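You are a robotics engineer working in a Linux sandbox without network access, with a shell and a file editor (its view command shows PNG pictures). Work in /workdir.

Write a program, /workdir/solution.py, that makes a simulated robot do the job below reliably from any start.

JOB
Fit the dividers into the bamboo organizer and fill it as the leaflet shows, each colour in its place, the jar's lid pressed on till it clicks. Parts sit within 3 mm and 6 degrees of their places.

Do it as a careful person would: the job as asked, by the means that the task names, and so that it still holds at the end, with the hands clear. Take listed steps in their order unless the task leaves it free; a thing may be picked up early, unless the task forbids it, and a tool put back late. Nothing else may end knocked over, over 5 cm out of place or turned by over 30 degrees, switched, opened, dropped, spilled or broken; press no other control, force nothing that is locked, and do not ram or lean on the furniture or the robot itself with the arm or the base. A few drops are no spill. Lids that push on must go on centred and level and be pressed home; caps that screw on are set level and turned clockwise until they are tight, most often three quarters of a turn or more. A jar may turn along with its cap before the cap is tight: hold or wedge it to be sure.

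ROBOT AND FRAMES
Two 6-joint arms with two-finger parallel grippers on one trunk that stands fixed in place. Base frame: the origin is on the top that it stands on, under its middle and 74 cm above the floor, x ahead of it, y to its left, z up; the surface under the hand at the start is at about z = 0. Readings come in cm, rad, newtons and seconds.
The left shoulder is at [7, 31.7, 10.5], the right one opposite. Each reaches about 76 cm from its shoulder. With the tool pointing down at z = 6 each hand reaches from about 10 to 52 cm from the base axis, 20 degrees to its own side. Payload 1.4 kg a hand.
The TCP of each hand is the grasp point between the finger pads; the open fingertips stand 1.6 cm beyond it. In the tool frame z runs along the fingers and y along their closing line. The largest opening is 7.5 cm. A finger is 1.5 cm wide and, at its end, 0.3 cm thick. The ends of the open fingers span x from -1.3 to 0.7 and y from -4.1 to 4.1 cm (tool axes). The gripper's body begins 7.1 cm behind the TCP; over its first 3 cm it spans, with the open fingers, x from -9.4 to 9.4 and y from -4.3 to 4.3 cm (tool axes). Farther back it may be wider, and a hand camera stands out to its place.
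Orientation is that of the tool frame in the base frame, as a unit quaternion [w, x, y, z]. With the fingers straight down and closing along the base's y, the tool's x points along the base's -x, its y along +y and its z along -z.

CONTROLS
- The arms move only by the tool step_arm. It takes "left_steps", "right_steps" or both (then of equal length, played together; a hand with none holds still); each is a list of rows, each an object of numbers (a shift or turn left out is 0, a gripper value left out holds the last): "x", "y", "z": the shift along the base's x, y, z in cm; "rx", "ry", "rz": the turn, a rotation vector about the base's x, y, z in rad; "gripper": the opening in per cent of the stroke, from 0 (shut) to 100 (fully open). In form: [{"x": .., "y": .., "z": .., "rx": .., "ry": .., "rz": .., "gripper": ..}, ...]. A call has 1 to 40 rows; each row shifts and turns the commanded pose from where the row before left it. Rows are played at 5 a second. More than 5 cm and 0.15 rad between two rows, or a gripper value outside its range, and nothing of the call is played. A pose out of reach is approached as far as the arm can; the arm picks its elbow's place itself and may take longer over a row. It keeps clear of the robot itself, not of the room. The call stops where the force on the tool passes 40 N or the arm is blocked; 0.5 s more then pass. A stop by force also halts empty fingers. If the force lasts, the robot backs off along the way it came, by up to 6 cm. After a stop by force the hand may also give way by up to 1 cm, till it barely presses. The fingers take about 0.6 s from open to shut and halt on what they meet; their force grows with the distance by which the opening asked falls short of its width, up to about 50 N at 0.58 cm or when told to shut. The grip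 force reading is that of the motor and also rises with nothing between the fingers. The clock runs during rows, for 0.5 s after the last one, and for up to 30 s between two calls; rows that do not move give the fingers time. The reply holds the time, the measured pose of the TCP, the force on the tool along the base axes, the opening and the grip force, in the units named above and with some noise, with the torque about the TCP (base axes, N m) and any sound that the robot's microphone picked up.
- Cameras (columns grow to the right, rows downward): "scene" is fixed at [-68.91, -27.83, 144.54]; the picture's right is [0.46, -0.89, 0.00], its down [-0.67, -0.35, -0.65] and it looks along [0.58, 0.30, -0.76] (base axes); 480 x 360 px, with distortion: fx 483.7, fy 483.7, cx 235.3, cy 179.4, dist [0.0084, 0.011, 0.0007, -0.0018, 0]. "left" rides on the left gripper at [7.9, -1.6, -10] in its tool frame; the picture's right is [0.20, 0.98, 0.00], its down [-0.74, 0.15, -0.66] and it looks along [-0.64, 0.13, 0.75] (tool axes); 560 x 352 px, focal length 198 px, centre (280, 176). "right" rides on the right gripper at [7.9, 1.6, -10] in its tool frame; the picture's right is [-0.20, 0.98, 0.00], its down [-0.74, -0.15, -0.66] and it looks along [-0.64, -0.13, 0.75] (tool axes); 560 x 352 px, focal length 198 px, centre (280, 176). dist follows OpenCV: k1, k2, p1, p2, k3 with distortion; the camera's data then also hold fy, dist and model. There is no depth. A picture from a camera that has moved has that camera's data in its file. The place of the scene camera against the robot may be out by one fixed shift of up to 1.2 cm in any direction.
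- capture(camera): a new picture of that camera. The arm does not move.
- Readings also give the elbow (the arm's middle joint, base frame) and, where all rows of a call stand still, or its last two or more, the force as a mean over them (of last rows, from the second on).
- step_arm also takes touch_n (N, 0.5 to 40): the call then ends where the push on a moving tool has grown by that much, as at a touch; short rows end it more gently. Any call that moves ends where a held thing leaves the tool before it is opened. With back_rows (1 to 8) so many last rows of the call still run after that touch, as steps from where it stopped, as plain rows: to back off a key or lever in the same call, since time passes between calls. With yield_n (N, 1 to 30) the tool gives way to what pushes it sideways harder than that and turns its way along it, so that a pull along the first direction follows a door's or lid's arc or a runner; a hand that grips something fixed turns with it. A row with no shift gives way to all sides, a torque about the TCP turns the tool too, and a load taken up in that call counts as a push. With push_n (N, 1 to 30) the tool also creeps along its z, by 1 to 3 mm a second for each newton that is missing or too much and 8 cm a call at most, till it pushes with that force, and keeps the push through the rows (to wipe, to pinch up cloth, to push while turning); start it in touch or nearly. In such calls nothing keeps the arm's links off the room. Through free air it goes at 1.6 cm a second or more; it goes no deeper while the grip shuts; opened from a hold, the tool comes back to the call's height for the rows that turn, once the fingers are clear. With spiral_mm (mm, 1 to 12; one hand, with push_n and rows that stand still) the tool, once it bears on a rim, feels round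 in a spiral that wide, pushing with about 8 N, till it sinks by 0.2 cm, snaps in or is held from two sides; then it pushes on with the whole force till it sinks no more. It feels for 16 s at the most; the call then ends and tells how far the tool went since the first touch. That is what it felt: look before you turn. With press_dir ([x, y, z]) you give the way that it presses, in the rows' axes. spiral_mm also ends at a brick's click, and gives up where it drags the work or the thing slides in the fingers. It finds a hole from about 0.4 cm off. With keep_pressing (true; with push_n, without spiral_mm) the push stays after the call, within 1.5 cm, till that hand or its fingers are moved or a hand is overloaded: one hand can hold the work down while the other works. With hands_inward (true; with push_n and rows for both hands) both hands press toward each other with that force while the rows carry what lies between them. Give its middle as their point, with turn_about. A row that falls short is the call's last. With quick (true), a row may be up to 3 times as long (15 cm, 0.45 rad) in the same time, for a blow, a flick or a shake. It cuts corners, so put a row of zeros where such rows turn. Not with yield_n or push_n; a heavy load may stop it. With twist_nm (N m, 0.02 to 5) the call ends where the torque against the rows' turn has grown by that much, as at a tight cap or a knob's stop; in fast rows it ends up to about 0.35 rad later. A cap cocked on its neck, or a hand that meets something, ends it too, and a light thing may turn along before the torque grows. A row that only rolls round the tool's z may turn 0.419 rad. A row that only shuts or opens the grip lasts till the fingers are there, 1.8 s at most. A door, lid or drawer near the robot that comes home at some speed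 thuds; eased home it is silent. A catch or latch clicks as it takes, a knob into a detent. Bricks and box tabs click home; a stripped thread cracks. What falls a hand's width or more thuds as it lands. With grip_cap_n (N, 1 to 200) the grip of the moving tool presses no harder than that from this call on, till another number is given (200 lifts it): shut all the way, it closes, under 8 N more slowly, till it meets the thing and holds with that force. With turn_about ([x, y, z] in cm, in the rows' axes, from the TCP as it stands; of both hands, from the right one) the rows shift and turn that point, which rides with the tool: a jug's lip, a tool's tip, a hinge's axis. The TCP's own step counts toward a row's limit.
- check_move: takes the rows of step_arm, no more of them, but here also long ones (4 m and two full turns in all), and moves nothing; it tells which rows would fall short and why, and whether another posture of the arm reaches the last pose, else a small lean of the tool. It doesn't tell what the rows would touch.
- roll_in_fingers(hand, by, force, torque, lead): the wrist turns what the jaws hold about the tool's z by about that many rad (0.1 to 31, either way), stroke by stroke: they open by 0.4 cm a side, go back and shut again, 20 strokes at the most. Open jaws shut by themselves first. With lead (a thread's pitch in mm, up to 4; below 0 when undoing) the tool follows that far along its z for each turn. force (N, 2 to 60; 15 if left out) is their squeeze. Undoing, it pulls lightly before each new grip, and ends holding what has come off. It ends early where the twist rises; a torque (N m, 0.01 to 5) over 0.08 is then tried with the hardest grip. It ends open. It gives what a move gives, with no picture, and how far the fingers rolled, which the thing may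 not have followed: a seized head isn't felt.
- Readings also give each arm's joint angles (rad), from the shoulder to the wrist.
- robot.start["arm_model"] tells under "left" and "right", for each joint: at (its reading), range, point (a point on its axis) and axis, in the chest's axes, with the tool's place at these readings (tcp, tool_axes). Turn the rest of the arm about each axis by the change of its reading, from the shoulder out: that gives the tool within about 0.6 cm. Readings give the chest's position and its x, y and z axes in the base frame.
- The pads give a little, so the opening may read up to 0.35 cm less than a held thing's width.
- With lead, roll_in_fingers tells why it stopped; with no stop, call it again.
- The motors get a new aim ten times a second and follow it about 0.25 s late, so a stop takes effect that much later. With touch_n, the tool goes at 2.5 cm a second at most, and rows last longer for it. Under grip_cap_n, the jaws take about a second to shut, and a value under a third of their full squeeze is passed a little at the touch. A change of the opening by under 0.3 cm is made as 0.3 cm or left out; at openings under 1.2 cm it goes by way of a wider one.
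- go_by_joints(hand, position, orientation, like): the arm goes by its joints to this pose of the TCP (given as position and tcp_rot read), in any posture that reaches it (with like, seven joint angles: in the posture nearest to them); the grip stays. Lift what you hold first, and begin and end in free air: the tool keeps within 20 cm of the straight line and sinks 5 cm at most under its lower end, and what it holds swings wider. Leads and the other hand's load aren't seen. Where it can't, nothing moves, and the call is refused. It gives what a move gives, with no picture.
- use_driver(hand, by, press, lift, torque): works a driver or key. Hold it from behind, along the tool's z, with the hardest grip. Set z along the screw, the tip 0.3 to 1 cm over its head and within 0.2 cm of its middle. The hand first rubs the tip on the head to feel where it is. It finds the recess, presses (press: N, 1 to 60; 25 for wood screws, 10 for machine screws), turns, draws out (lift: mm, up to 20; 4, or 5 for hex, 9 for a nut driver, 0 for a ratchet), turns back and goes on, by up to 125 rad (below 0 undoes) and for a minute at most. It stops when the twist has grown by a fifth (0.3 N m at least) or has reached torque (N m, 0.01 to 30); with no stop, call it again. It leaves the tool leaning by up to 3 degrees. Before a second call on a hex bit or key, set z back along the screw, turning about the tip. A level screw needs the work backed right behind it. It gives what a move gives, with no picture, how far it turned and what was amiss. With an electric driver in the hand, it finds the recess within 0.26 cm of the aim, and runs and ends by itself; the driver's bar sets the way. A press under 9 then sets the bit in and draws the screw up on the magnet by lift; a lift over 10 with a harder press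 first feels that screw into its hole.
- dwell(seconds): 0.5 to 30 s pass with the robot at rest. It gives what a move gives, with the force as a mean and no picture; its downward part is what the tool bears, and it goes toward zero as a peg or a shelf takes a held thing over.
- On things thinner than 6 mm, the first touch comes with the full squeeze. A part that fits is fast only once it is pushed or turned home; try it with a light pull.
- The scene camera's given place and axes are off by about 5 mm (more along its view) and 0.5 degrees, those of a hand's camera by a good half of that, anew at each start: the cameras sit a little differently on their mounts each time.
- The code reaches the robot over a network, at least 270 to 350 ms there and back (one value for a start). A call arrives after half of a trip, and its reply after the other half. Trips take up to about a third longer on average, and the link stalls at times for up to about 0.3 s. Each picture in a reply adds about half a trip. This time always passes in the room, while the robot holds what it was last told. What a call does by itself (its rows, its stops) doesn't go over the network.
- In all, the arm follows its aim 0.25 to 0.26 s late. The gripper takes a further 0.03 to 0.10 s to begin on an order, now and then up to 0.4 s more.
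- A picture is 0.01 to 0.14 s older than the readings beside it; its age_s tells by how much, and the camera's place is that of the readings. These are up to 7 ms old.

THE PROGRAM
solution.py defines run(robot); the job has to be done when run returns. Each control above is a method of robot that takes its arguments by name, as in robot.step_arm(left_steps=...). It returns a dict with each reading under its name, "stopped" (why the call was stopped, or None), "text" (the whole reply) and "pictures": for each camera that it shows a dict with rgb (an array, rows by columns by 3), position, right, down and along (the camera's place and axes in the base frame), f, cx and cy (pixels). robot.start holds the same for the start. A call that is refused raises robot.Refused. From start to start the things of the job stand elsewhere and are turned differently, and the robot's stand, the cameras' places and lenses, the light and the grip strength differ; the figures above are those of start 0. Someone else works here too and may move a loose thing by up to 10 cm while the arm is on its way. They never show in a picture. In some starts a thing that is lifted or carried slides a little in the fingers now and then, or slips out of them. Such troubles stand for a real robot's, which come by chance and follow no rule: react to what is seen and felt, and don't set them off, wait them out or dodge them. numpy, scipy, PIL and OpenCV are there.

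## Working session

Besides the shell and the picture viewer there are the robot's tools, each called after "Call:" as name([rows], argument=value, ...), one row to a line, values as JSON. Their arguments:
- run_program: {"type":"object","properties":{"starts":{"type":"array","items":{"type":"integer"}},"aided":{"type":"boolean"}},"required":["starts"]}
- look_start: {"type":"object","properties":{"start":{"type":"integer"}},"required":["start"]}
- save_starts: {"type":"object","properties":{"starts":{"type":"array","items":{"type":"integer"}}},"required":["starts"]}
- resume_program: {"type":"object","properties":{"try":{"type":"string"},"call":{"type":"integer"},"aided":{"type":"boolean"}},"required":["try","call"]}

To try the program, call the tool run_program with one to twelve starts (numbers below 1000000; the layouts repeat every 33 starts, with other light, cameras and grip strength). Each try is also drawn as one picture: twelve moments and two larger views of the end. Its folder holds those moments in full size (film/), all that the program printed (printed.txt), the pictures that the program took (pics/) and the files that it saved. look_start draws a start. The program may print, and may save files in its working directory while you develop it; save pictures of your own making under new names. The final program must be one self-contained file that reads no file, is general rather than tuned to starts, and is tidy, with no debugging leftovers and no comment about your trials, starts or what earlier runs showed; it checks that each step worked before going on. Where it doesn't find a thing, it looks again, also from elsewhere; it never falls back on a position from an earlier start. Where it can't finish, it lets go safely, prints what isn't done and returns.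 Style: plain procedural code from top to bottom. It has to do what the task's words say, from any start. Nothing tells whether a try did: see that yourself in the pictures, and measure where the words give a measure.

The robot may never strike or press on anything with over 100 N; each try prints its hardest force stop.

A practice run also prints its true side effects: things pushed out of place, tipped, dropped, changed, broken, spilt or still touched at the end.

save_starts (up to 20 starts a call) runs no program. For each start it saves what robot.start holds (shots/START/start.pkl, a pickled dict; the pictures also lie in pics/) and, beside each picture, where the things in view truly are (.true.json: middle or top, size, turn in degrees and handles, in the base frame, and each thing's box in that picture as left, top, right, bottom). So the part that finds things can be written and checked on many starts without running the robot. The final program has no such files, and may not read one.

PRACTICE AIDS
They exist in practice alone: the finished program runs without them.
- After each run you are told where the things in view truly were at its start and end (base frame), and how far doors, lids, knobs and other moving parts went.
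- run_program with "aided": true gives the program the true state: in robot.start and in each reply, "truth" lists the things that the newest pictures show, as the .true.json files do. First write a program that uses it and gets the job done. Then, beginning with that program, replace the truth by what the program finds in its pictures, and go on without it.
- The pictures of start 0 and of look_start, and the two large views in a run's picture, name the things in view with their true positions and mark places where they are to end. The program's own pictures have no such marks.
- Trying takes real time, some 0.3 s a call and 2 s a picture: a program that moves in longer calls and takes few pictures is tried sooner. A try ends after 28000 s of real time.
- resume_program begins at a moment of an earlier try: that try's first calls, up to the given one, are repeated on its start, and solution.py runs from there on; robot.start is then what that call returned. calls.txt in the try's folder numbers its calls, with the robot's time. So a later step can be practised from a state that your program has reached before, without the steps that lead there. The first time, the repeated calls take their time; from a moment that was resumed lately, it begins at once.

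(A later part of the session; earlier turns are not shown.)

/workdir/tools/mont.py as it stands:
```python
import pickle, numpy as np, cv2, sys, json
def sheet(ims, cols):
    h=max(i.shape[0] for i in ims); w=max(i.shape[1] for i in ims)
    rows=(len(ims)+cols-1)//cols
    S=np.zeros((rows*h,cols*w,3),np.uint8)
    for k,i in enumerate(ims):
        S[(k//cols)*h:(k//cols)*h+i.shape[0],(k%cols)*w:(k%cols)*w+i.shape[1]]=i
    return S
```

Call:
run_program(starts=[1,4,13,19,21,35], aided=true)

```text
start 1: the program ran to its end; ended at 63 s after 51 calls; force stops 0; side effects: none; picture: runs/007_start1/film.png
truly, at the start (base frame, cm): bamboo organizer middle [42.3, 19.9, 2.3], turned -139.0 degrees; long divider middle [63.4, 33.6, 2.5], turned -142.0 degrees; long divider middle [61.4, 36.3, 2.5], turned -142.0 degrees; cross divider middle [59.3, 39.0, 2.5], turned -142.0 degrees; cross divider middle [57.2, 41.7, 2.5], turned -142.0 degrees; short divider middle [55.1, 44.4, 2.5], turned -142.0 degrees; red nail polish middle [29.0, 26.2, 4.0], turned -131.0 degrees; teal nail polish middle [16.4, 26.1, 4.0], turned -149.0 degrees; yellow nail polish middle [24.4, 15.4, 4.0], turned -133.0 degrees; blue nail polish middle [9.7, 12.8, 4.0], turned -122.0 degrees; lipstick stand middle [30.3, 3.9, 2.7], turned -127.0 degrees; pink lipstick middle [24.2, 24.3, 3.6], turned -144.0 degrees; orange lipstick middle [23.8, 6.8, 3.6], turned -145.0 degrees; purple lipstick middle [20.6, 1.1, 3.6], turned -165.0 degrees; cotton swab jar middle [12.9, -4.2, 3.5], turned -142.0 degrees; jar lid middle [20.4, -7.7, 0.7], turned -127.0 degrees
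truly, at the end (base frame, cm): bamboo organizer middle [42.3, 19.9, 2.3], turned -139.0 degrees; long divider middle [63.4, 33.6, 2.5], turned -142.0 degrees; long divider middle [61.4, 36.3, 2.5], turned -142.0 degrees; cross divider middle [59.3, 39.0, 2.5], turned -142.0 degrees; cross divider middle [57.2, 41.7, 2.5], turned -142.0 degrees; red nail polish middle [29.0, 26.2, 4.0], turned -131.0 degrees; teal nail polish middle [16.4, 26.1, 4.0], turned -149.0 degrees; yellow nail polish middle [24.4, 15.4, 4.0], turned -133.0 degrees; blue nail polish middle [9.7, 12.8, 4.0], turned -122.0 degrees; lipstick stand middle [30.3, 3.9, 2.7], turned -127.0 degrees; pink lipstick middle [24.2, 24.3, 3.6], turned -144.0 degrees; orange lipstick middle [23.8, 6.8, 3.6], turned -145.0 degrees; purple lipstick middle [20.6, 1.1, 3.6], turned -165.0 degrees; cotton swab jar middle [12.9, -4.2, 3.5], turned -142.0 degrees; jar lid middle [20.4, -7.7, 0.7], turned -127.0 degrees; cactus middle [29.3, -44.9, 8.1], turned -135.0 degrees

start 4: the program ran to its end; ended at 61 s after 47 calls; force stops 0; side effects: none; picture: runs/007_start4/film.png
truly, at the start (base frame, cm): bamboo organizer middle [45.5, 9.2, 2.3], turned 173.0 degrees; long divider middle [73.6, -1.6, 2.5], turned 175.0 degrees; long divider middle [73.9, 1.8, 2.5], turned 175.0 degrees; cross divider middle [74.1, 5.1, 2.5], turned 175.0 degrees; cross divider middle [74.4, 8.5, 2.5], turned 175.0 degrees; short divider middle [74.7, 11.9, 2.5], turned 175.0 degrees; red nail polish middle [34.9, 27.2, 4.0], turned 178.0 degrees; blue nail polish middle [13.3, 15.8, 4.0], turned -178.0 degrees; lipstick stand middle [25.7, 3.4, 2.7], turned -176.0 degrees; pink lipstick middle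 [28.9, 18.9, 3.6], turned -158.0 degrees; orange lipstick middle [23.9, 14.5, 3.6], turned 167.0 degrees; purple lipstick middle [24.9, 10.2, 3.6], turned 179.0 degrees; cotton swab jar middle [7.6, 8.9, 3.5], turned -158.0 degrees; jar lid middle [22.8, -7.7, 0.7], turned -164.0 degrees; leaflet middle [54.9, -19.4, 13.3], turned 172.0 degrees; divider rack middle [74.1, 5.1, 0.9], turned 175.0 degrees
truly, at the end (base frame, cm): bamboo organizer middle [45.5, 9.2, 2.3], turned 173.0 degrees; long divider middle [73.6, -1.6, 2.5], turned 175.0 degrees; long divider middle [73.9, 1.8, 2.5], turned 175.0 degrees; cross divider middle [74.1, 5.1, 2.5], turned 175.0 degrees; cross divider middle [74.4, 8.5, 2.5], turned 175.0 degrees; short divider middle [74.7, 11.9, 2.5], turned 175.0 degrees; red nail polish middle [34.9, 27.2, 4.0], turned 178.0 degrees; teal nail polish middle [28.5, 25.1, 4.0], turned -154.0 degrees; yellow nail polish middle [20.5, 23.9, 4.0], turned -143.0 degrees; blue nail polish middle [13.3, 15.8, 4.0], turned -178.0 degrees; lipstick stand middle [25.7, 3.4, 2.7], turned -176.0 degrees; pink lipstick middle [28.9, 18.9, 3.6], turned -158.0 degrees; orange lipstick middle [23.9, 14.5, 3.6], turned 167.0 degrees; purple lipstick middle [24.9, 10.2, 3.6], turned 179.0 degrees; cotton swab jar middle [7.6, 8.9, 3.5], turned -158.0 degrees; jar lid middle [22.8, -7.7, 0.7], turned -164.0 degrees
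skip org 44.64179655883038 -22.77049590177605 -90
skip org 44.64179655883038 -32.77049590177605 80

start 13: the program ran to its end; ended at 64 s after 51 calls; force stops 0; side effects: none; picture: runs/007_start13/film.png
truly, at the start (base frame, cm): bamboo organizer middle [37.5, 24.9, 2.3], turned -145.0 degrees; long divider middle [71.5, 32.5, 2.5], turned -101.0 degrees; long divider middle [68.2, 33.1, 2.5], turned -101.0 degrees; cross divider middle [64.8, 33.7, 2.5], turned -101.0 degrees; cross divider middle [61.5, 34.4, 2.5], turned -101.0 degrees; short divider middle [58.2, 35.0, 2.5], turned -101.0 degrees; teal nail polish middle [16.2, 21.3, 4.0], turned -124.0 degrees; yellow nail polish middle [9.3, 10.2, 4.0], turned -147.0 degrees; blue nail polish middle [16.7, 9.2, 4.0], turned -152.0 degrees; lipstick stand middle [29.3, 4.0, 2.7], turned -130.0 degrees; pink lipstick middle [29.4, 11.0, 3.6], turned -137.0 degrees; orange lipstick middle [34.8, 2.2, 3.6], turned -123.0 degrees; purple lipstick middle [12.2, 14.8, 3.6], turned -100.0 degrees; cotton swab jar middle [13.3, -3.1, 3.5], turned -120.0 degrees; jar lid middle [23.4, -10.3, 0.7], turned -129.0 degrees; cactus middle [29.3, -44.9, 8.1], turned -135.0 degrees
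truly, at the end (base frame, cm): bamboo organizer middle [37.5, 24.9, 2.3], turned -145.0 degrees; long divider middle [71.5, 32.5, 2.5], turned -101.0 degrees; long divider middle [68.2, 33.1, 2.5], turned -101.0 degrees; cross divider middle [64.8, 33.7, 2.5], turned -101.0 degrees; cross divider middle [61.5, 34.4, 2.5], turned -101.0 degrees; short divider middle [58.2, 35.0, 2.5], turned -101.0 degrees; red nail polish middle [24.8, 35.0, 4.0], turned -145.0 degrees; teal nail polish middle [16.2, 21.3, 4.0], turned -124.0 degrees; yellow nail polish middle [9.3, 10.2, 4.0], turned -147.0 degrees; blue nail polish middle [16.7, 9.2, 4.0], turned -152.0 degrees; lipstick stand middle [29.3, 4.0, 2.7], turned -130.0 degrees; pink lipstick middle [29.4, 11.0, 3.6], turned -137.0 degrees; orange lipstick middle [34.8, 2.2, 3.6], turned -123.0 degrees; purple lipstick middle [12.2, 14.8, 3.6], turned -100.0 degrees; cotton swab jar middle [13.3, -3.1, 3.5], turned -120.0 degrees; jar lid middle [23.4, -10.3, 0.7], turned -129.0 degrees

start 19: the program ran to its end; ended at 60 s after 47 calls; force stops 0; side effects: none; picture: runs/007_start19/film.png
truly, at the start (base frame, cm): bamboo organizer middle [50.2, 1.0, 2.3], turned -178.0 degrees; long divider middle [75.5, 4.2, 2.5], turned 151.0 degrees; long divider middle [77.1, 7.2, 2.5], turned 151.0 degrees; cross divider middle [78.8, 10.2, 2.5], turned 151.0 degrees; cross divider middle [80.4, 13.2, 2.5], turned 151.0 degrees; short divider middle [82.1, 16.2, 2.5], turned 151.0 degrees; red nail polish middle [40.9, 18.6, 4.0], turned 143.0 degrees; teal nail polish middle [27.6, 12.7, 4.0], turned -155.0 degrees; blue nail polish middle [10.7, 10.6, 4.0], turned 180.0 degrees; lipstick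 stand middle [31.9, -2.6, 2.7], turned -179.0 degrees; pink lipstick middle [35.8, 12.3, 3.6], turned 167.0 degrees; orange lipstick middle [30.3, 3.2, 3.6], turned -159.0 degrees; purple lipstick middle [20.3, 14.0, 3.6], turned -156.0 degrees; cotton swab jar middle [17.5, 2.2, 3.5], turned 180.0 degrees; jar lid middle [26.4, -9.4, 0.7], turned 167.0 degrees; leaflet middle [54.3, -22.5, 13.3], turned -171.0 degrees
truly, at the end (base frame, cm): bamboo organizer middle [50.2, 1.0, 2.3], turned -178.0 degrees; long divider middle [75.5, 4.2, 2.5], turned 151.0 degrees; long divider middle [77.1, 7.2, 2.5], turned 151.0 degrees; cross divider middle [78.8, 10.2, 2.5], turned 151.0 degrees; cross divider middle [80.4, 13.2, 2.5], turned 151.0 degrees; short divider middle [82.1, 16.2, 2.5], turned 151.0 degrees; red nail polish middle [40.9, 18.6, 4.0], turned 143.0 degrees; teal nail polish middle [27.6, 12.7, 4.0], turned -155.0 degrees; yellow nail polish middle [29.8, 20.1, 4.0], turned 172.0 degrees; blue nail polish middle [10.7, 10.6, 4.0], turned 180.0 degrees; lipstick stand middle [31.9, -2.6, 2.7], turned -179.0 degrees; pink lipstick middle [35.8, 12.3, 3.6], turned 167.0 degrees; orange lipstick middle [30.3, 3.2, 3.6], turned -159.0 degrees; purple lipstick middle [20.3, 14.0, 3.6], turned -156.0 degrees; cotton swab jar middle [17.5, 2.2, 3.5], turned 180.0 degrees; jar lid middle [26.4, -9.4, 0.7], turned 167.0 degrees
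skip org 50 -28.269224667712606 -90
skip org 50 -38.269224667712606 80

start 21: the program ran to its end; ended at 64 s after 51 calls; force stops 0; side effects: none; picture: runs/007_start21/film.png
truly, at the start (base frame, cm): bamboo organizer middle [38.7, 27.1, 2.3], turned -132.0 degrees; long divider middle [59.0, 42.9, 2.5], turned -157.0 degrees; long divider middle [57.6, 46.0, 2.5], turned -157.0 degrees; cross divider middle [56.3, 49.2, 2.5], turned -157.0 degrees; cross divider middle [55.0, 52.3, 2.5], turned -157.0 degrees; short divider middle [53.6, 55.4, 2.5], turned -157.0 degrees; red nail polish middle [23.0, 17.3, 4.0], turned -127.0 degrees; teal nail polish middle [14.9, 16.6, 4.0], turned -134.0 degrees; yellow nail polish middle [10.0, 12.0, 4.0], turned -137.0 degrees; blue nail polish middle [2.6, 11.5, 4.0], turned -111.0 degrees; lipstick stand middle [36.4, 0.0, 2.7], turned -96.0 degrees; pink lipstick middle [28.8, 14.3, 3.6], turned -116.0 degrees; orange lipstick middle [18.9, 12.4, 3.6], turned -141.0 degrees; purple lipstick middle [25.7, 8.5, 3.6], turned -124.0 degrees; cotton swab jar middle [13.8, -5.5, 3.5], turned -149.0 degrees; jar lid middle [30.3, -10.4, 0.7], turned -127.0 degrees
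truly, at the end (base frame, cm): bamboo organizer middle [38.7, 27.1, 2.3], turned -132.0 degrees; long divider middle [59.0, 42.9, 2.5], turned -157.0 degrees; long divider middle [57.6, 46.0, 2.5], turned -157.0 degrees; cross divider middle [56.3, 49.2, 2.5], turned -157.0 degrees; cross divider middle [55.0, 52.3, 2.5], turned -157.0 degrees; short divider middle [53.6, 55.4, 2.5], turned -157.0 degrees; red nail polish middle [23.0, 17.3, 4.0], turned -127.0 degrees; teal nail polish middle [14.9, 16.6, 4.0], turned -134.0 degrees; yellow nail polish middle [10.0, 12.0, 4.0], turned -137.0 degrees; blue nail polish middle [2.6, 11.5, 4.0], turned -111.0 degrees; lipstick stand middle [36.4, 0.0, 2.7], turned -96.0 degrees; pink lipstick middle [28.8, 14.3, 3.6], turned -116.0 degrees; orange lipstick middle [18.9, 12.4, 3.6], turned -141.0 degrees; purple lipstick middle [25.7, 8.5, 3.6], turned -124.0 degrees; cotton swab jar middle [13.8, -5.5, 3.5], turned -149.0 degrees; jar lid middle [30.3, -10.4, 0.7], turned -127.0 degrees

start 35: the program ran to its end; ended at 61 s after 47 calls; force stops 0; side effects: none; picture: runs/007_start35/film.png
truly, at the start (base frame, cm): bamboo organizer middle [49.8, 7.1, 2.3], turned -171.0 degrees; long divider middle [75.2, 5.8, 2.5], turned -157.0 degrees; long divider middle [73.8, 8.9, 2.5], turned -157.0 degrees; cross divider middle [72.5, 12.0, 2.5], turned -157.0 degrees; cross divider middle [71.2, 15.2, 2.5], turned -157.0 degrees; short divider middle [69.9, 18.3, 2.5], turned -157.0 degrees; red nail polish middle [45.0, 22.2, 4.0], turned 173.0 degrees; teal nail polish middle [32.1, 14.7, 4.0], turned 151.0 degrees; yellow nail polish middle [17.9, 16.7, 4.0], turned -179.0 degrees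; blue nail polish middle [9.7, 13.8, 4.0], turned -180.0 degrees; lipstick stand middle [28.6, -5.5, 2.7], turned -170.0 degrees; pink lipstick middle [32.3, 1.1, 3.6], turned -171.0 degrees; orange lipstick middle [41.6, -5.2, 3.6], turned 180.0 degrees; purple lipstick middle [26.2, 0.4, 3.6], turned -175.0 degrees; cotton swab jar middle [15.3, 2.6, 3.5], turned 172.0 degrees; jar lid middle [14.4, -7.9, 0.7], turned -170.0 degrees
truly, at the end (base frame, cm): bamboo organizer middle [49.8, 7.1, 2.3], turned -171.0 degrees; long divider middle [75.2, 5.8, 2.5], turned -157.0 degrees; long divider middle [73.8, 8.9, 2.5], turned -157.0 degrees; cross divider middle [72.5, 12.0, 2.5], turned -157.0 degrees; cross divider middle [71.2, 15.2, 2.5], turned -157.0 degrees; short divider middle [69.9, 18.3, 2.5], turned -157.0 degrees; red nail polish middle [45.0, 22.2, 4.0], turned 173.0 degrees; teal nail polish middle [32.1, 14.7, 4.0], turned 151.0 degrees; yellow nail polish middle [17.9, 16.7, 4.0], turned -179.0 degrees; blue nail polish middle [9.7, 13.8, 4.0], turned -180.0 degrees; lipstick stand middle [28.6, -5.5, 2.7], turned -170.0 degrees; pink lipstick middle [32.3, 1.1, 3.6], turned -171.0 degrees; orange lipstick middle [41.6, -5.2, 3.6], turned 180.0 degrees; purple lipstick middle [26.2, 0.4, 3.6], turned -175.0 degrees; jar lid middle [14.4, -7.9, 0.7], turned -170.0 degrees; leaflet middle [47.7, -21.7, 13.3], turned 166.0 degrees
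skip org 49.42519600365789 -22.60196564160808 -90
skip org 49.42519600365789 -32.601965641608075 80
```

```bash
cd /workdir
cat > tools/colstat.py <<'E'
import sys; sys.path.insert(0,'/workdir/tools')
from mont import *
import matplotlib
E
python3 -c "import matplotlib" 2>&1; python3 - <<'E'
import sys; sys.path.insert(0,'/workdir/tools')
from mont import *
ims=[]
for s in [1,4,13,19,21,35]:
    L=pickle.load(open(f'/workdir/runs/007_start{s}/log.pkl','rb'))
    P=[l for l in L if l['tag'] in('rack','org','items')]
    it=[l for l in L if l['tag']=='items']
    for l in [P[1],P[5],it[1],it[5]]:
        ims.append(cv2.resize(l['pic']['rgb'][::-1,::-1,::-1],None,fx=0.8,fy=0.8,interpolation=cv2.INTER_AREA))
cv2.imwrite('/workdir/v/a.png',sheet(ims,4))
E
```

```text
Traceback (most recent call last):
  File "<string>", line 1, in <module>
    import matplotlib
ModuleNotFoundError: No module named 'matplotlib'
```

View /workdir/v/a.png

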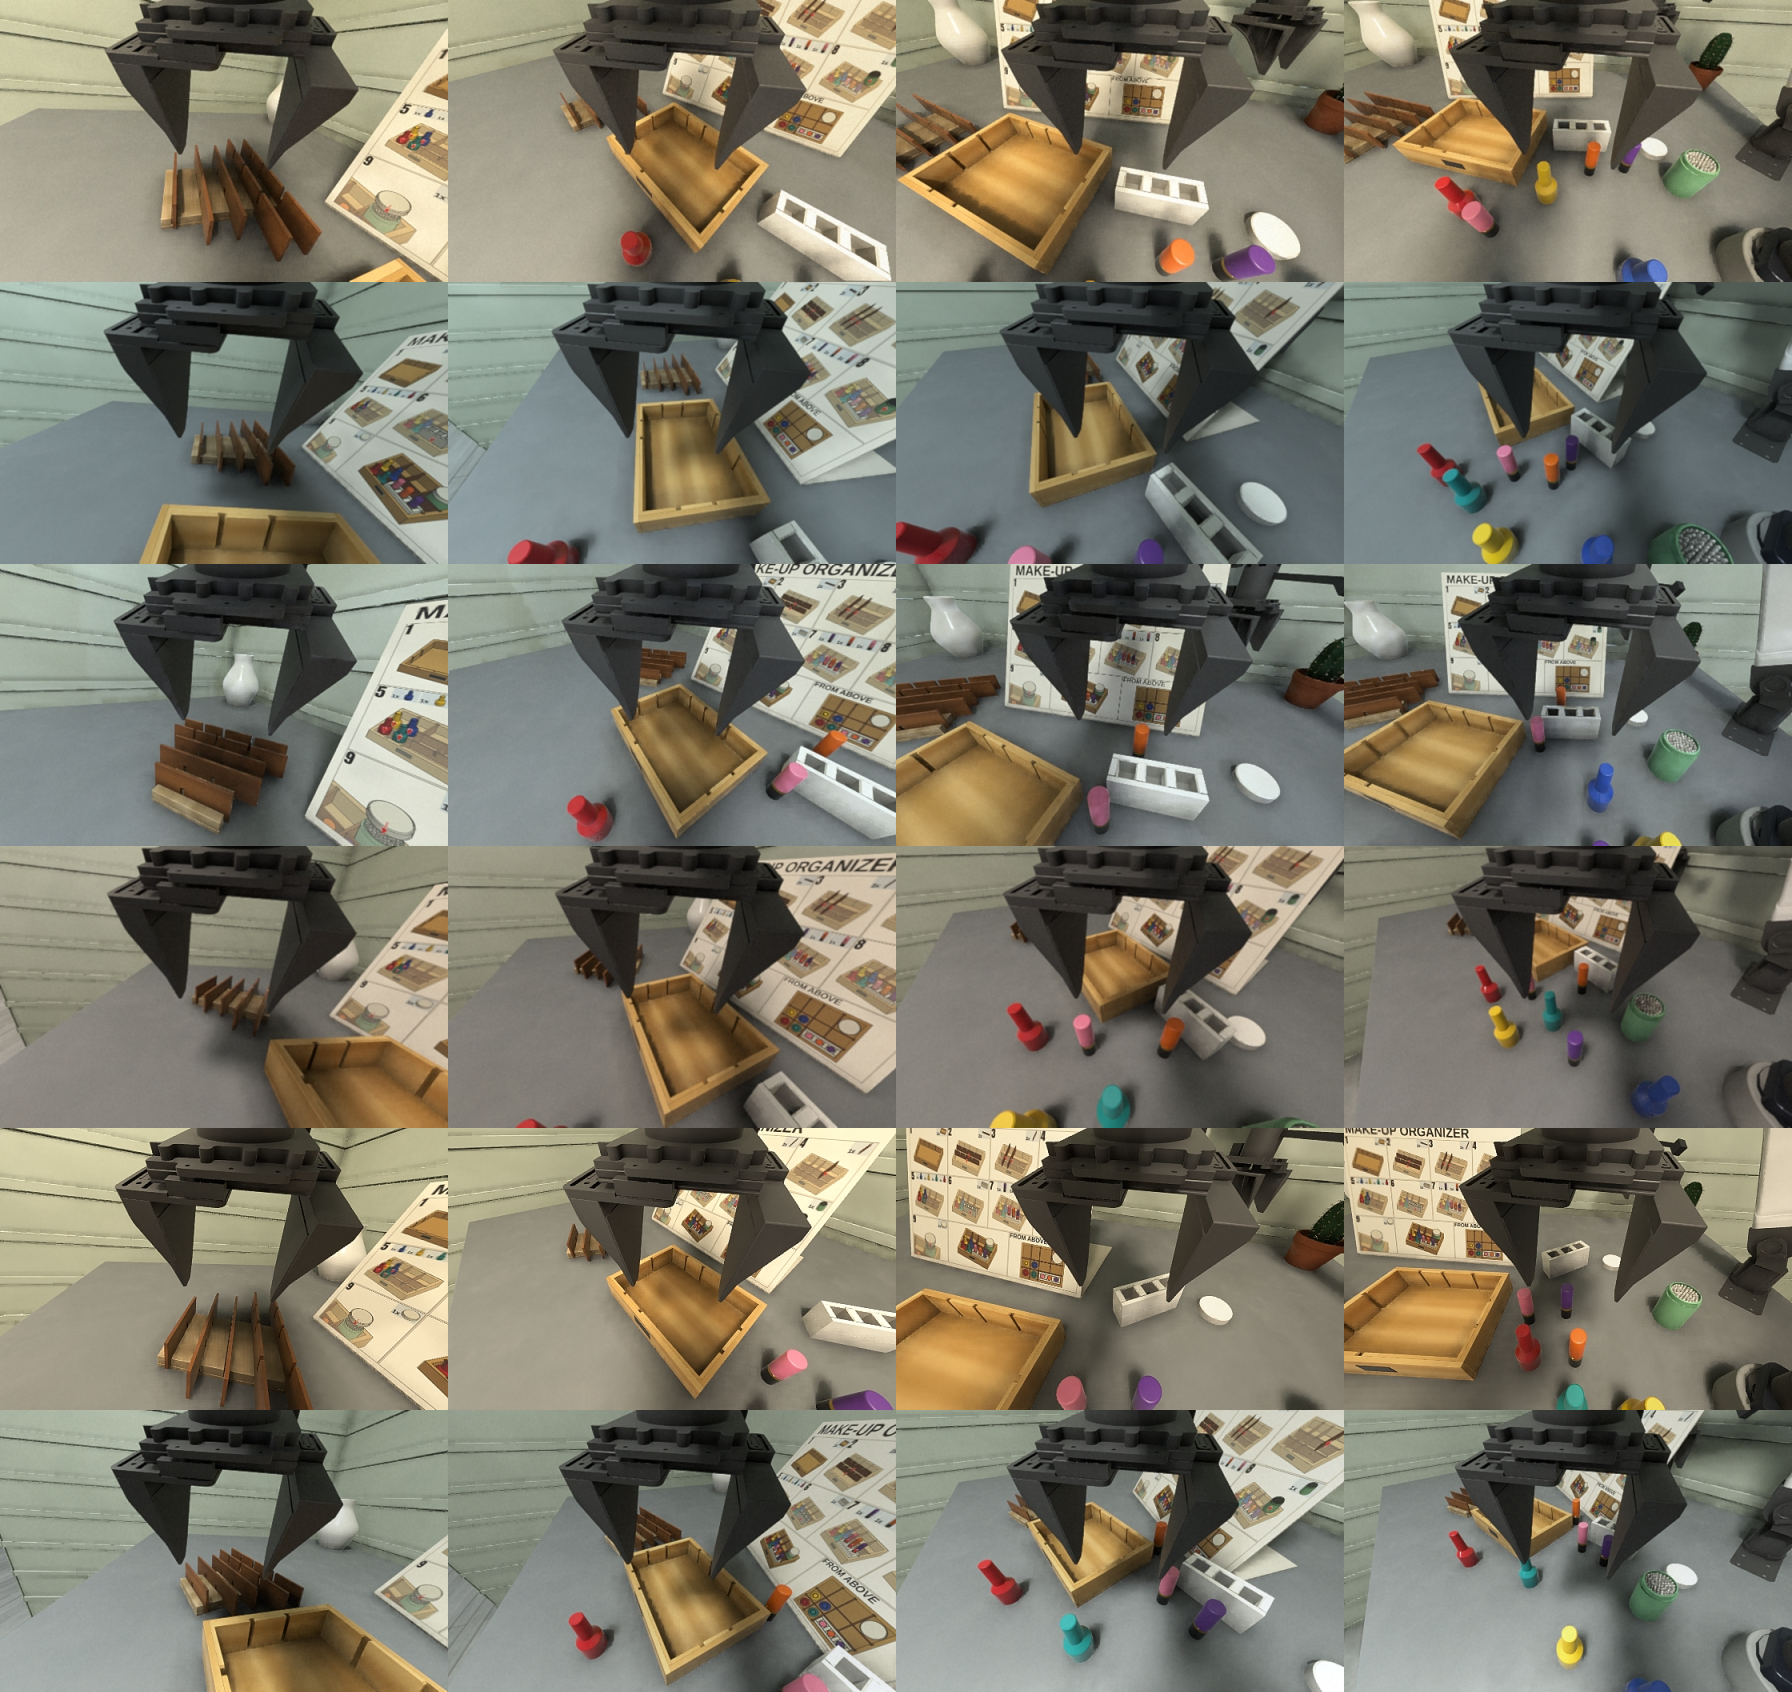

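```bash
cd /workdir && ls && ls tools runs && cat tools/kin.py tools/dev.py tools/geo0.py tools/mont.py
```

```text
pics
runs
shots
solution.py
start0
tools
v
runs:
002_start1
004_start0
005_start0
006_start0
007_start1
007_start13
007_start19
007_start21
007_start35
007_start4

tools:
__pycache__
colstat.py
dev.py
fing.py
geo0.py
kin.py
leaf.py
mont.py
import numpy as np
from scipy.spatial.transform import Rotation as Rot
DOWN=np.diag([-1.,1,-1])
def rv(v):
    v=np.asarray(v,float); a=np.linalg.norm(v)
    if a<1e-12: return np.eye(3)
    k=v/a; K=np.array([[0,-k[2],k[1]],[k[2],0,-k[0]],[-k[1],k[0],0]])
    return np.eye(3)+np.sin(a)*K+(1-np.cos(a))*K@K
def lg(R): return Rot.from_matrix(R).as_rotvec()
def qR(q): return Rot.from_quat([q[1],q[2],q[3],q[0]]).as_matrix()
def Rz(a): return rv([0,0,a])
def Ry(a): return rv([0,a,0])
def Rx(a): return rv([a,0,0])
def tool(yaw,tilt=0): return Rz(np.radians(yaw))@Ry(-np.radians(tilt))@DOWN
J=[0,1,3,4,5,6]
class Arm:
    def __init__(s,start,hand):
        m=start['arm_model'][hand]; c=np.array(start['chest position'])
        s.at=np.array(m['at'])[J]; s.rng=np.array(m['range'])[J]
        s.pt=np.array(m['point'])[J]+c; s.ax=np.array(m['axis'])[J]
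        s.ax/=np.linalg.norm(s.ax,axis=1)[:,None]
        s.tcp=np.array(m['tcp'])+c; s.R=np.array(m['tool_axes']).T
        u,_,vt=np.linalg.svd(s.R); s.R=u@vt
    def fk(s,q,jac=False):
        R=np.eye(3); t=np.zeros(3); P=[];A=[]
        for i in range(6):
            P.append(R@s.pt[i]+t); A.append(R@s.ax[i])
            Ri=rv(s.ax[i]*(q[i]-s.at[i]))
            t=t+R@(s.pt[i]-Ri@s.pt[i]); R=R@Ri
        p=R@s.tcp+t
        if jac:
            P=np.array(P);A=np.array(A)
            return p,R@s.R,np.vstack([np.cross(A,p-P).T,A.T]),P
        return p,R@s.R
    def ik(s,p,R,q0,margin=0.0):
        q=np.array(q0,float)
        for it in range(60):
            pp,RR,Jm,_=s.fk(q,True)
            e=np.r_[p-pp,20*lg(R@RR.T)]
            if np.linalg.norm(e)<1e-3: break
            Jm[3:]*=20
            dq=np.linalg.solve(Jm.T@Jm+0.3*np.eye(6),Jm.T@e)
            dq*=min(1,0.4/np.abs(dq).max())
            q=np.clip(q+dq,s.rng[:,0]+margin,s.rng[:,1]-margin)
        return q,np.linalg.norm(e)
import numpy as np, pickle
from kin import *
class Dev:
    def __init__(s,robot,hand='left'):
        s.robot=robot; s.hand=hand; s.r=robot.start; s.arm=Arm(robot.start,hand); s.log=[]
    def pose(s): return np.array(s.r[s.hand+'_position']),qR(s.r[s.hand+'_tcp_rot'])
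    def q(s): return np.array(s.r[s.hand+'_joint angles'])[J]
    def step(s,rows,**k):
        s.r=s.robot.step_arm(**{s.hand+'_steps':rows},**k)
        if s.r['stopped'] or 'out of reach' in s.r['text']: print('!!',s.r['stopped'],[l for l in s.r['text'].split('\n') if 'reach' in l])
        return s.r
    def go(s,p,R,g=None,v=3,w=0.12,say=True,**k):
        p=np.array(p,float)
        q,e=s.arm.ik(p,R,s.q(),0.01)
        if e>0.05: print('unreachable',p,e); return False
        p0,R0=s.pose()
        dp=p-p0; dr=lg(R@R0.T)
        n=int(max(1,np.ceil(np.linalg.norm(dp)/v),np.ceil(np.linalg.norm(dr)/w)))
        row=dict(x=dp[0]/n,y=dp[1]/n,z=dp[2]/n,rx=dr[0]/n,ry=dr[1]/n,rz=dr[2]/n)
        if g is not None: row['gripper']=g
        s.step([row]*n+[{}],**k)
        p1,R1=s.pose()
        if say: print('go',p.round(1),'err',(p1-p).round(2),np.degrees(lg(R1@R.T)).round(2),s.r[s.hand+'_contact_force'])
        return True
    def snap(s,tag='',cam=None):
        c=s.robot.capture(camera=cam or s.hand)
        s.log.append(dict(tag=tag,pic=c['pictures'][cam or s.hand],truth=c.get('truth'),r={k:v for k,v in s.r.items() if k not in('pictures','text')}))
        return c
    def save(s): pickle.dump(s.log,open('log.pkl','wb'))
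import sys; sys.path.insert(0,'/workdir/tools')
from mont import *
from kin import *
from scipy.ndimage import map_coordinates
from scipy.optimize import least_squares
def camof(p):
    R=np.array([p['right'],p['down'],p['along']]).T; u,_,vt=np.linalg.svd(R)
    return u@vt,np.array(p['position'],float)
def proj(p,R,c,X,off=-0.5):
    d=(X-c)@R
    return np.stack([p['cx']+off+p['f']*d[...,0]/d[...,2],p['cy']+off+p['f']*d[...,1]/d[...,2]],-1),d[...,2]
def segs_org():
    S=[]
    for (a,b,z) in [(11,8.2,4.6),(11,8.2,0),(10,7.2,4.6)]:
        C=np.array([[a,b,z],[-a,b,z],[-a,-b,z],[a,-b,z]],float)
        for i in range(4): S.append((C[i],C[(i+1)%4],z,a))
    for sx in(1,-1):
        for sy in (1,-1): S.append((np.array([11*sx,8.2*sy,0]),np.array([11*sx,8.2*sy,4.6]),-1,11))
    return S
def fit(p,R,c,off=-0.5):
    im=p['rgb'].astype(float); ch=(im[...,0]-im[...,2])/(im.sum(2)+20)
    wood=((ch>0.17)&(im[...,1]>0.55*im[...,0])).astype(float); dark=(im.max(2)<85)&(ch<0.12)
    for rad in [30,30,20,12,6,3,2,2]:
        P=[];T=[];K=[]
        for A,B,z,a in segs_org():
            n=int(np.linalg.norm(B-A)/0.3); X=A+(B-A)*((np.arange(n)+.5)/n)[:,None]; t=(B-A)/np.linalg.norm(B-A)
            if z>=0:
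                out=np.cross(t,[0,0,1]); facing=(c-A)@out>0
                if a==11: kind='sil' if (facing and z==0) or (not facing and z>0) else ('cr' if z>0 else None)
                else: kind='cr'
            else:
                f1=(c[0]-A[0])*A[0]>0; f2=(c[1]-A[1])*A[1]>0; kind='sil' if f1!=f2 else None
            if kind is None or (kind=='cr' and rad>6): continue
            P+=list(X);T+=[t]*n;K+=[kind=='sil']*n
        P=np.array(P);T=np.array(T);K=np.array(K)
        uv,z=proj(p,R,c,P,off); t=proj(p,R,c,P+0.01*T,off)[0]-uv; t/=np.linalg.norm(t,axis=1)[:,None]; N=np.c_[t[:,1],-t[:,0]]
        ok=(z>2)&(uv[:,0]>3)&(uv[:,0]<556)&(uv[:,1]>3)&(uv[:,1]<348)
        P,uv,N,K=P[ok],uv[ok],N[ok],K[ok]
        s=np.arange(-rad-1,rad+1.01,0.25); Q=uv[:,None]+N[:,None]*s[:,None]
        smp=lambda I:map_coordinates(I,[Q[...,1],Q[...,0]],order=1,mode='nearest')
        if rad>3:
            w=smp(cv2.GaussianBlur(wood,(0,0),1)); g=np.abs(np.gradient(w,axis=1))*(smp(cv2.dilate(dark.astype(np.uint8),np.ones((3,3))).astype(float))<0.1)*np.exp(-(s/rad)**2/2); thr=0.04
        else:
            b=cv2.GaussianBlur(im,(0,0),0.7); g=np.sqrt(sum(np.gradient(smp(b[...,k]),axis=1)**2 for k in range(3))); thr=2
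            g=cv2.GaussianBlur(g,(9,1),1.5)
        i=g.argmax(1); ok=(g.max(1)>thr)&(i>1)&(i<len(s)-2)
        M=(uv+N*s[i][:,None])[ok]; P=P[ok];N=N[ok]
        f=lambda x:np.r_[((proj(p,rv(x[:3])@R,c+x[3:],P,off)[0]-M)*N).sum(1),x[:3]*20*(rad>6),x[3:]*2*(rad>6)]
        r=least_squares(f,np.zeros(6),loss='cauchy',f_scale=max(0.3,rad/6)); R=rv(r.x[:3])@R; c=c+r.x[3:]
    return R,c,np.median(np.abs(r.fun)),M
if __name__=='__main__':
    L=pickle.load(open('/workdir/runs/005_start0/log.pkl','rb'))
    Ro=Rz(np.radians(-140)); po=np.array([37.6,23.8,0]); out=[]; tops=[]
    for i in [9,10,11,12,13,14,19]:
        p=L[i]['pic']; R0,c0=camof(p); R,c,e,M=fit(p,Ro.T@R0,Ro.T@(c0-po))
        Rw,cw=Ro@R,Ro@c+po
        Rt=qR(L[i]['r']['left_tcp_rot']); pt=np.array(L[i]['r']['left_position'])
        tcp=cw+Rw@R0.T@(pt-c0)
        print(i,pt,'rot err',np.degrees(lg(Rw@R0.T)).round(2),'tool',np.degrees(Rt.T@lg(Rw@R0.T)).round(2),'cam err',(cw-c0).round(2),'tcp err',(tcp-pt).round(2),round(e,2))
        xs=np.arange(-11.5,11.5,0.02); ys=np.arange(8.7,-8.7,-0.02); X=np.stack(np.broadcast_arrays(xs[None],ys[:,None],4.6),-1)
        uv,z=proj(p,R,c,X); uv[z<1]=-5; top=cv2.remap(p['rgb'][...,::-1],uv[...,0].astype('f4'),uv[...,1].astype('f4'),cv2.INTER_CUBIC)
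        for x in range(-11,12): cv2.line(top,(int((x+11.5)*50),0),(int((x+11.5)*50),12),(0,255,0),1); cv2.putText(top,str(x),(int((x+11.5)*50)+2,12),0,0.4,(0,255,0))
        for y in range(-8,9): cv2.line(top,(0,int((8.7-y)*50)),(12,int((8.7-y)*50)),(0,255,0),1); cv2.putText(top,str(y),(2,int((8.7-y)*50)-2),0,0.4,(0,255,0))
        cv2.imwrite(f'/workdir/v/top{i}.png',top)
import pickle, numpy as np, cv2, sys, json
def sheet(ims, cols):
    h=max(i.shape[0] for i in ims); w=max(i.shape[1] for i in ims)
    rows=(len(ims)+cols-1)//cols
    S=np.zeros((rows*h,cols*w,3),np.uint8)
    for k,i in enumerate(ims):
        S[(k//cols)*h:(k//cols)*h+i.shape[0],(k%cols)*w:(k%cols)*w+i.shape[1]]=i
    return S
```

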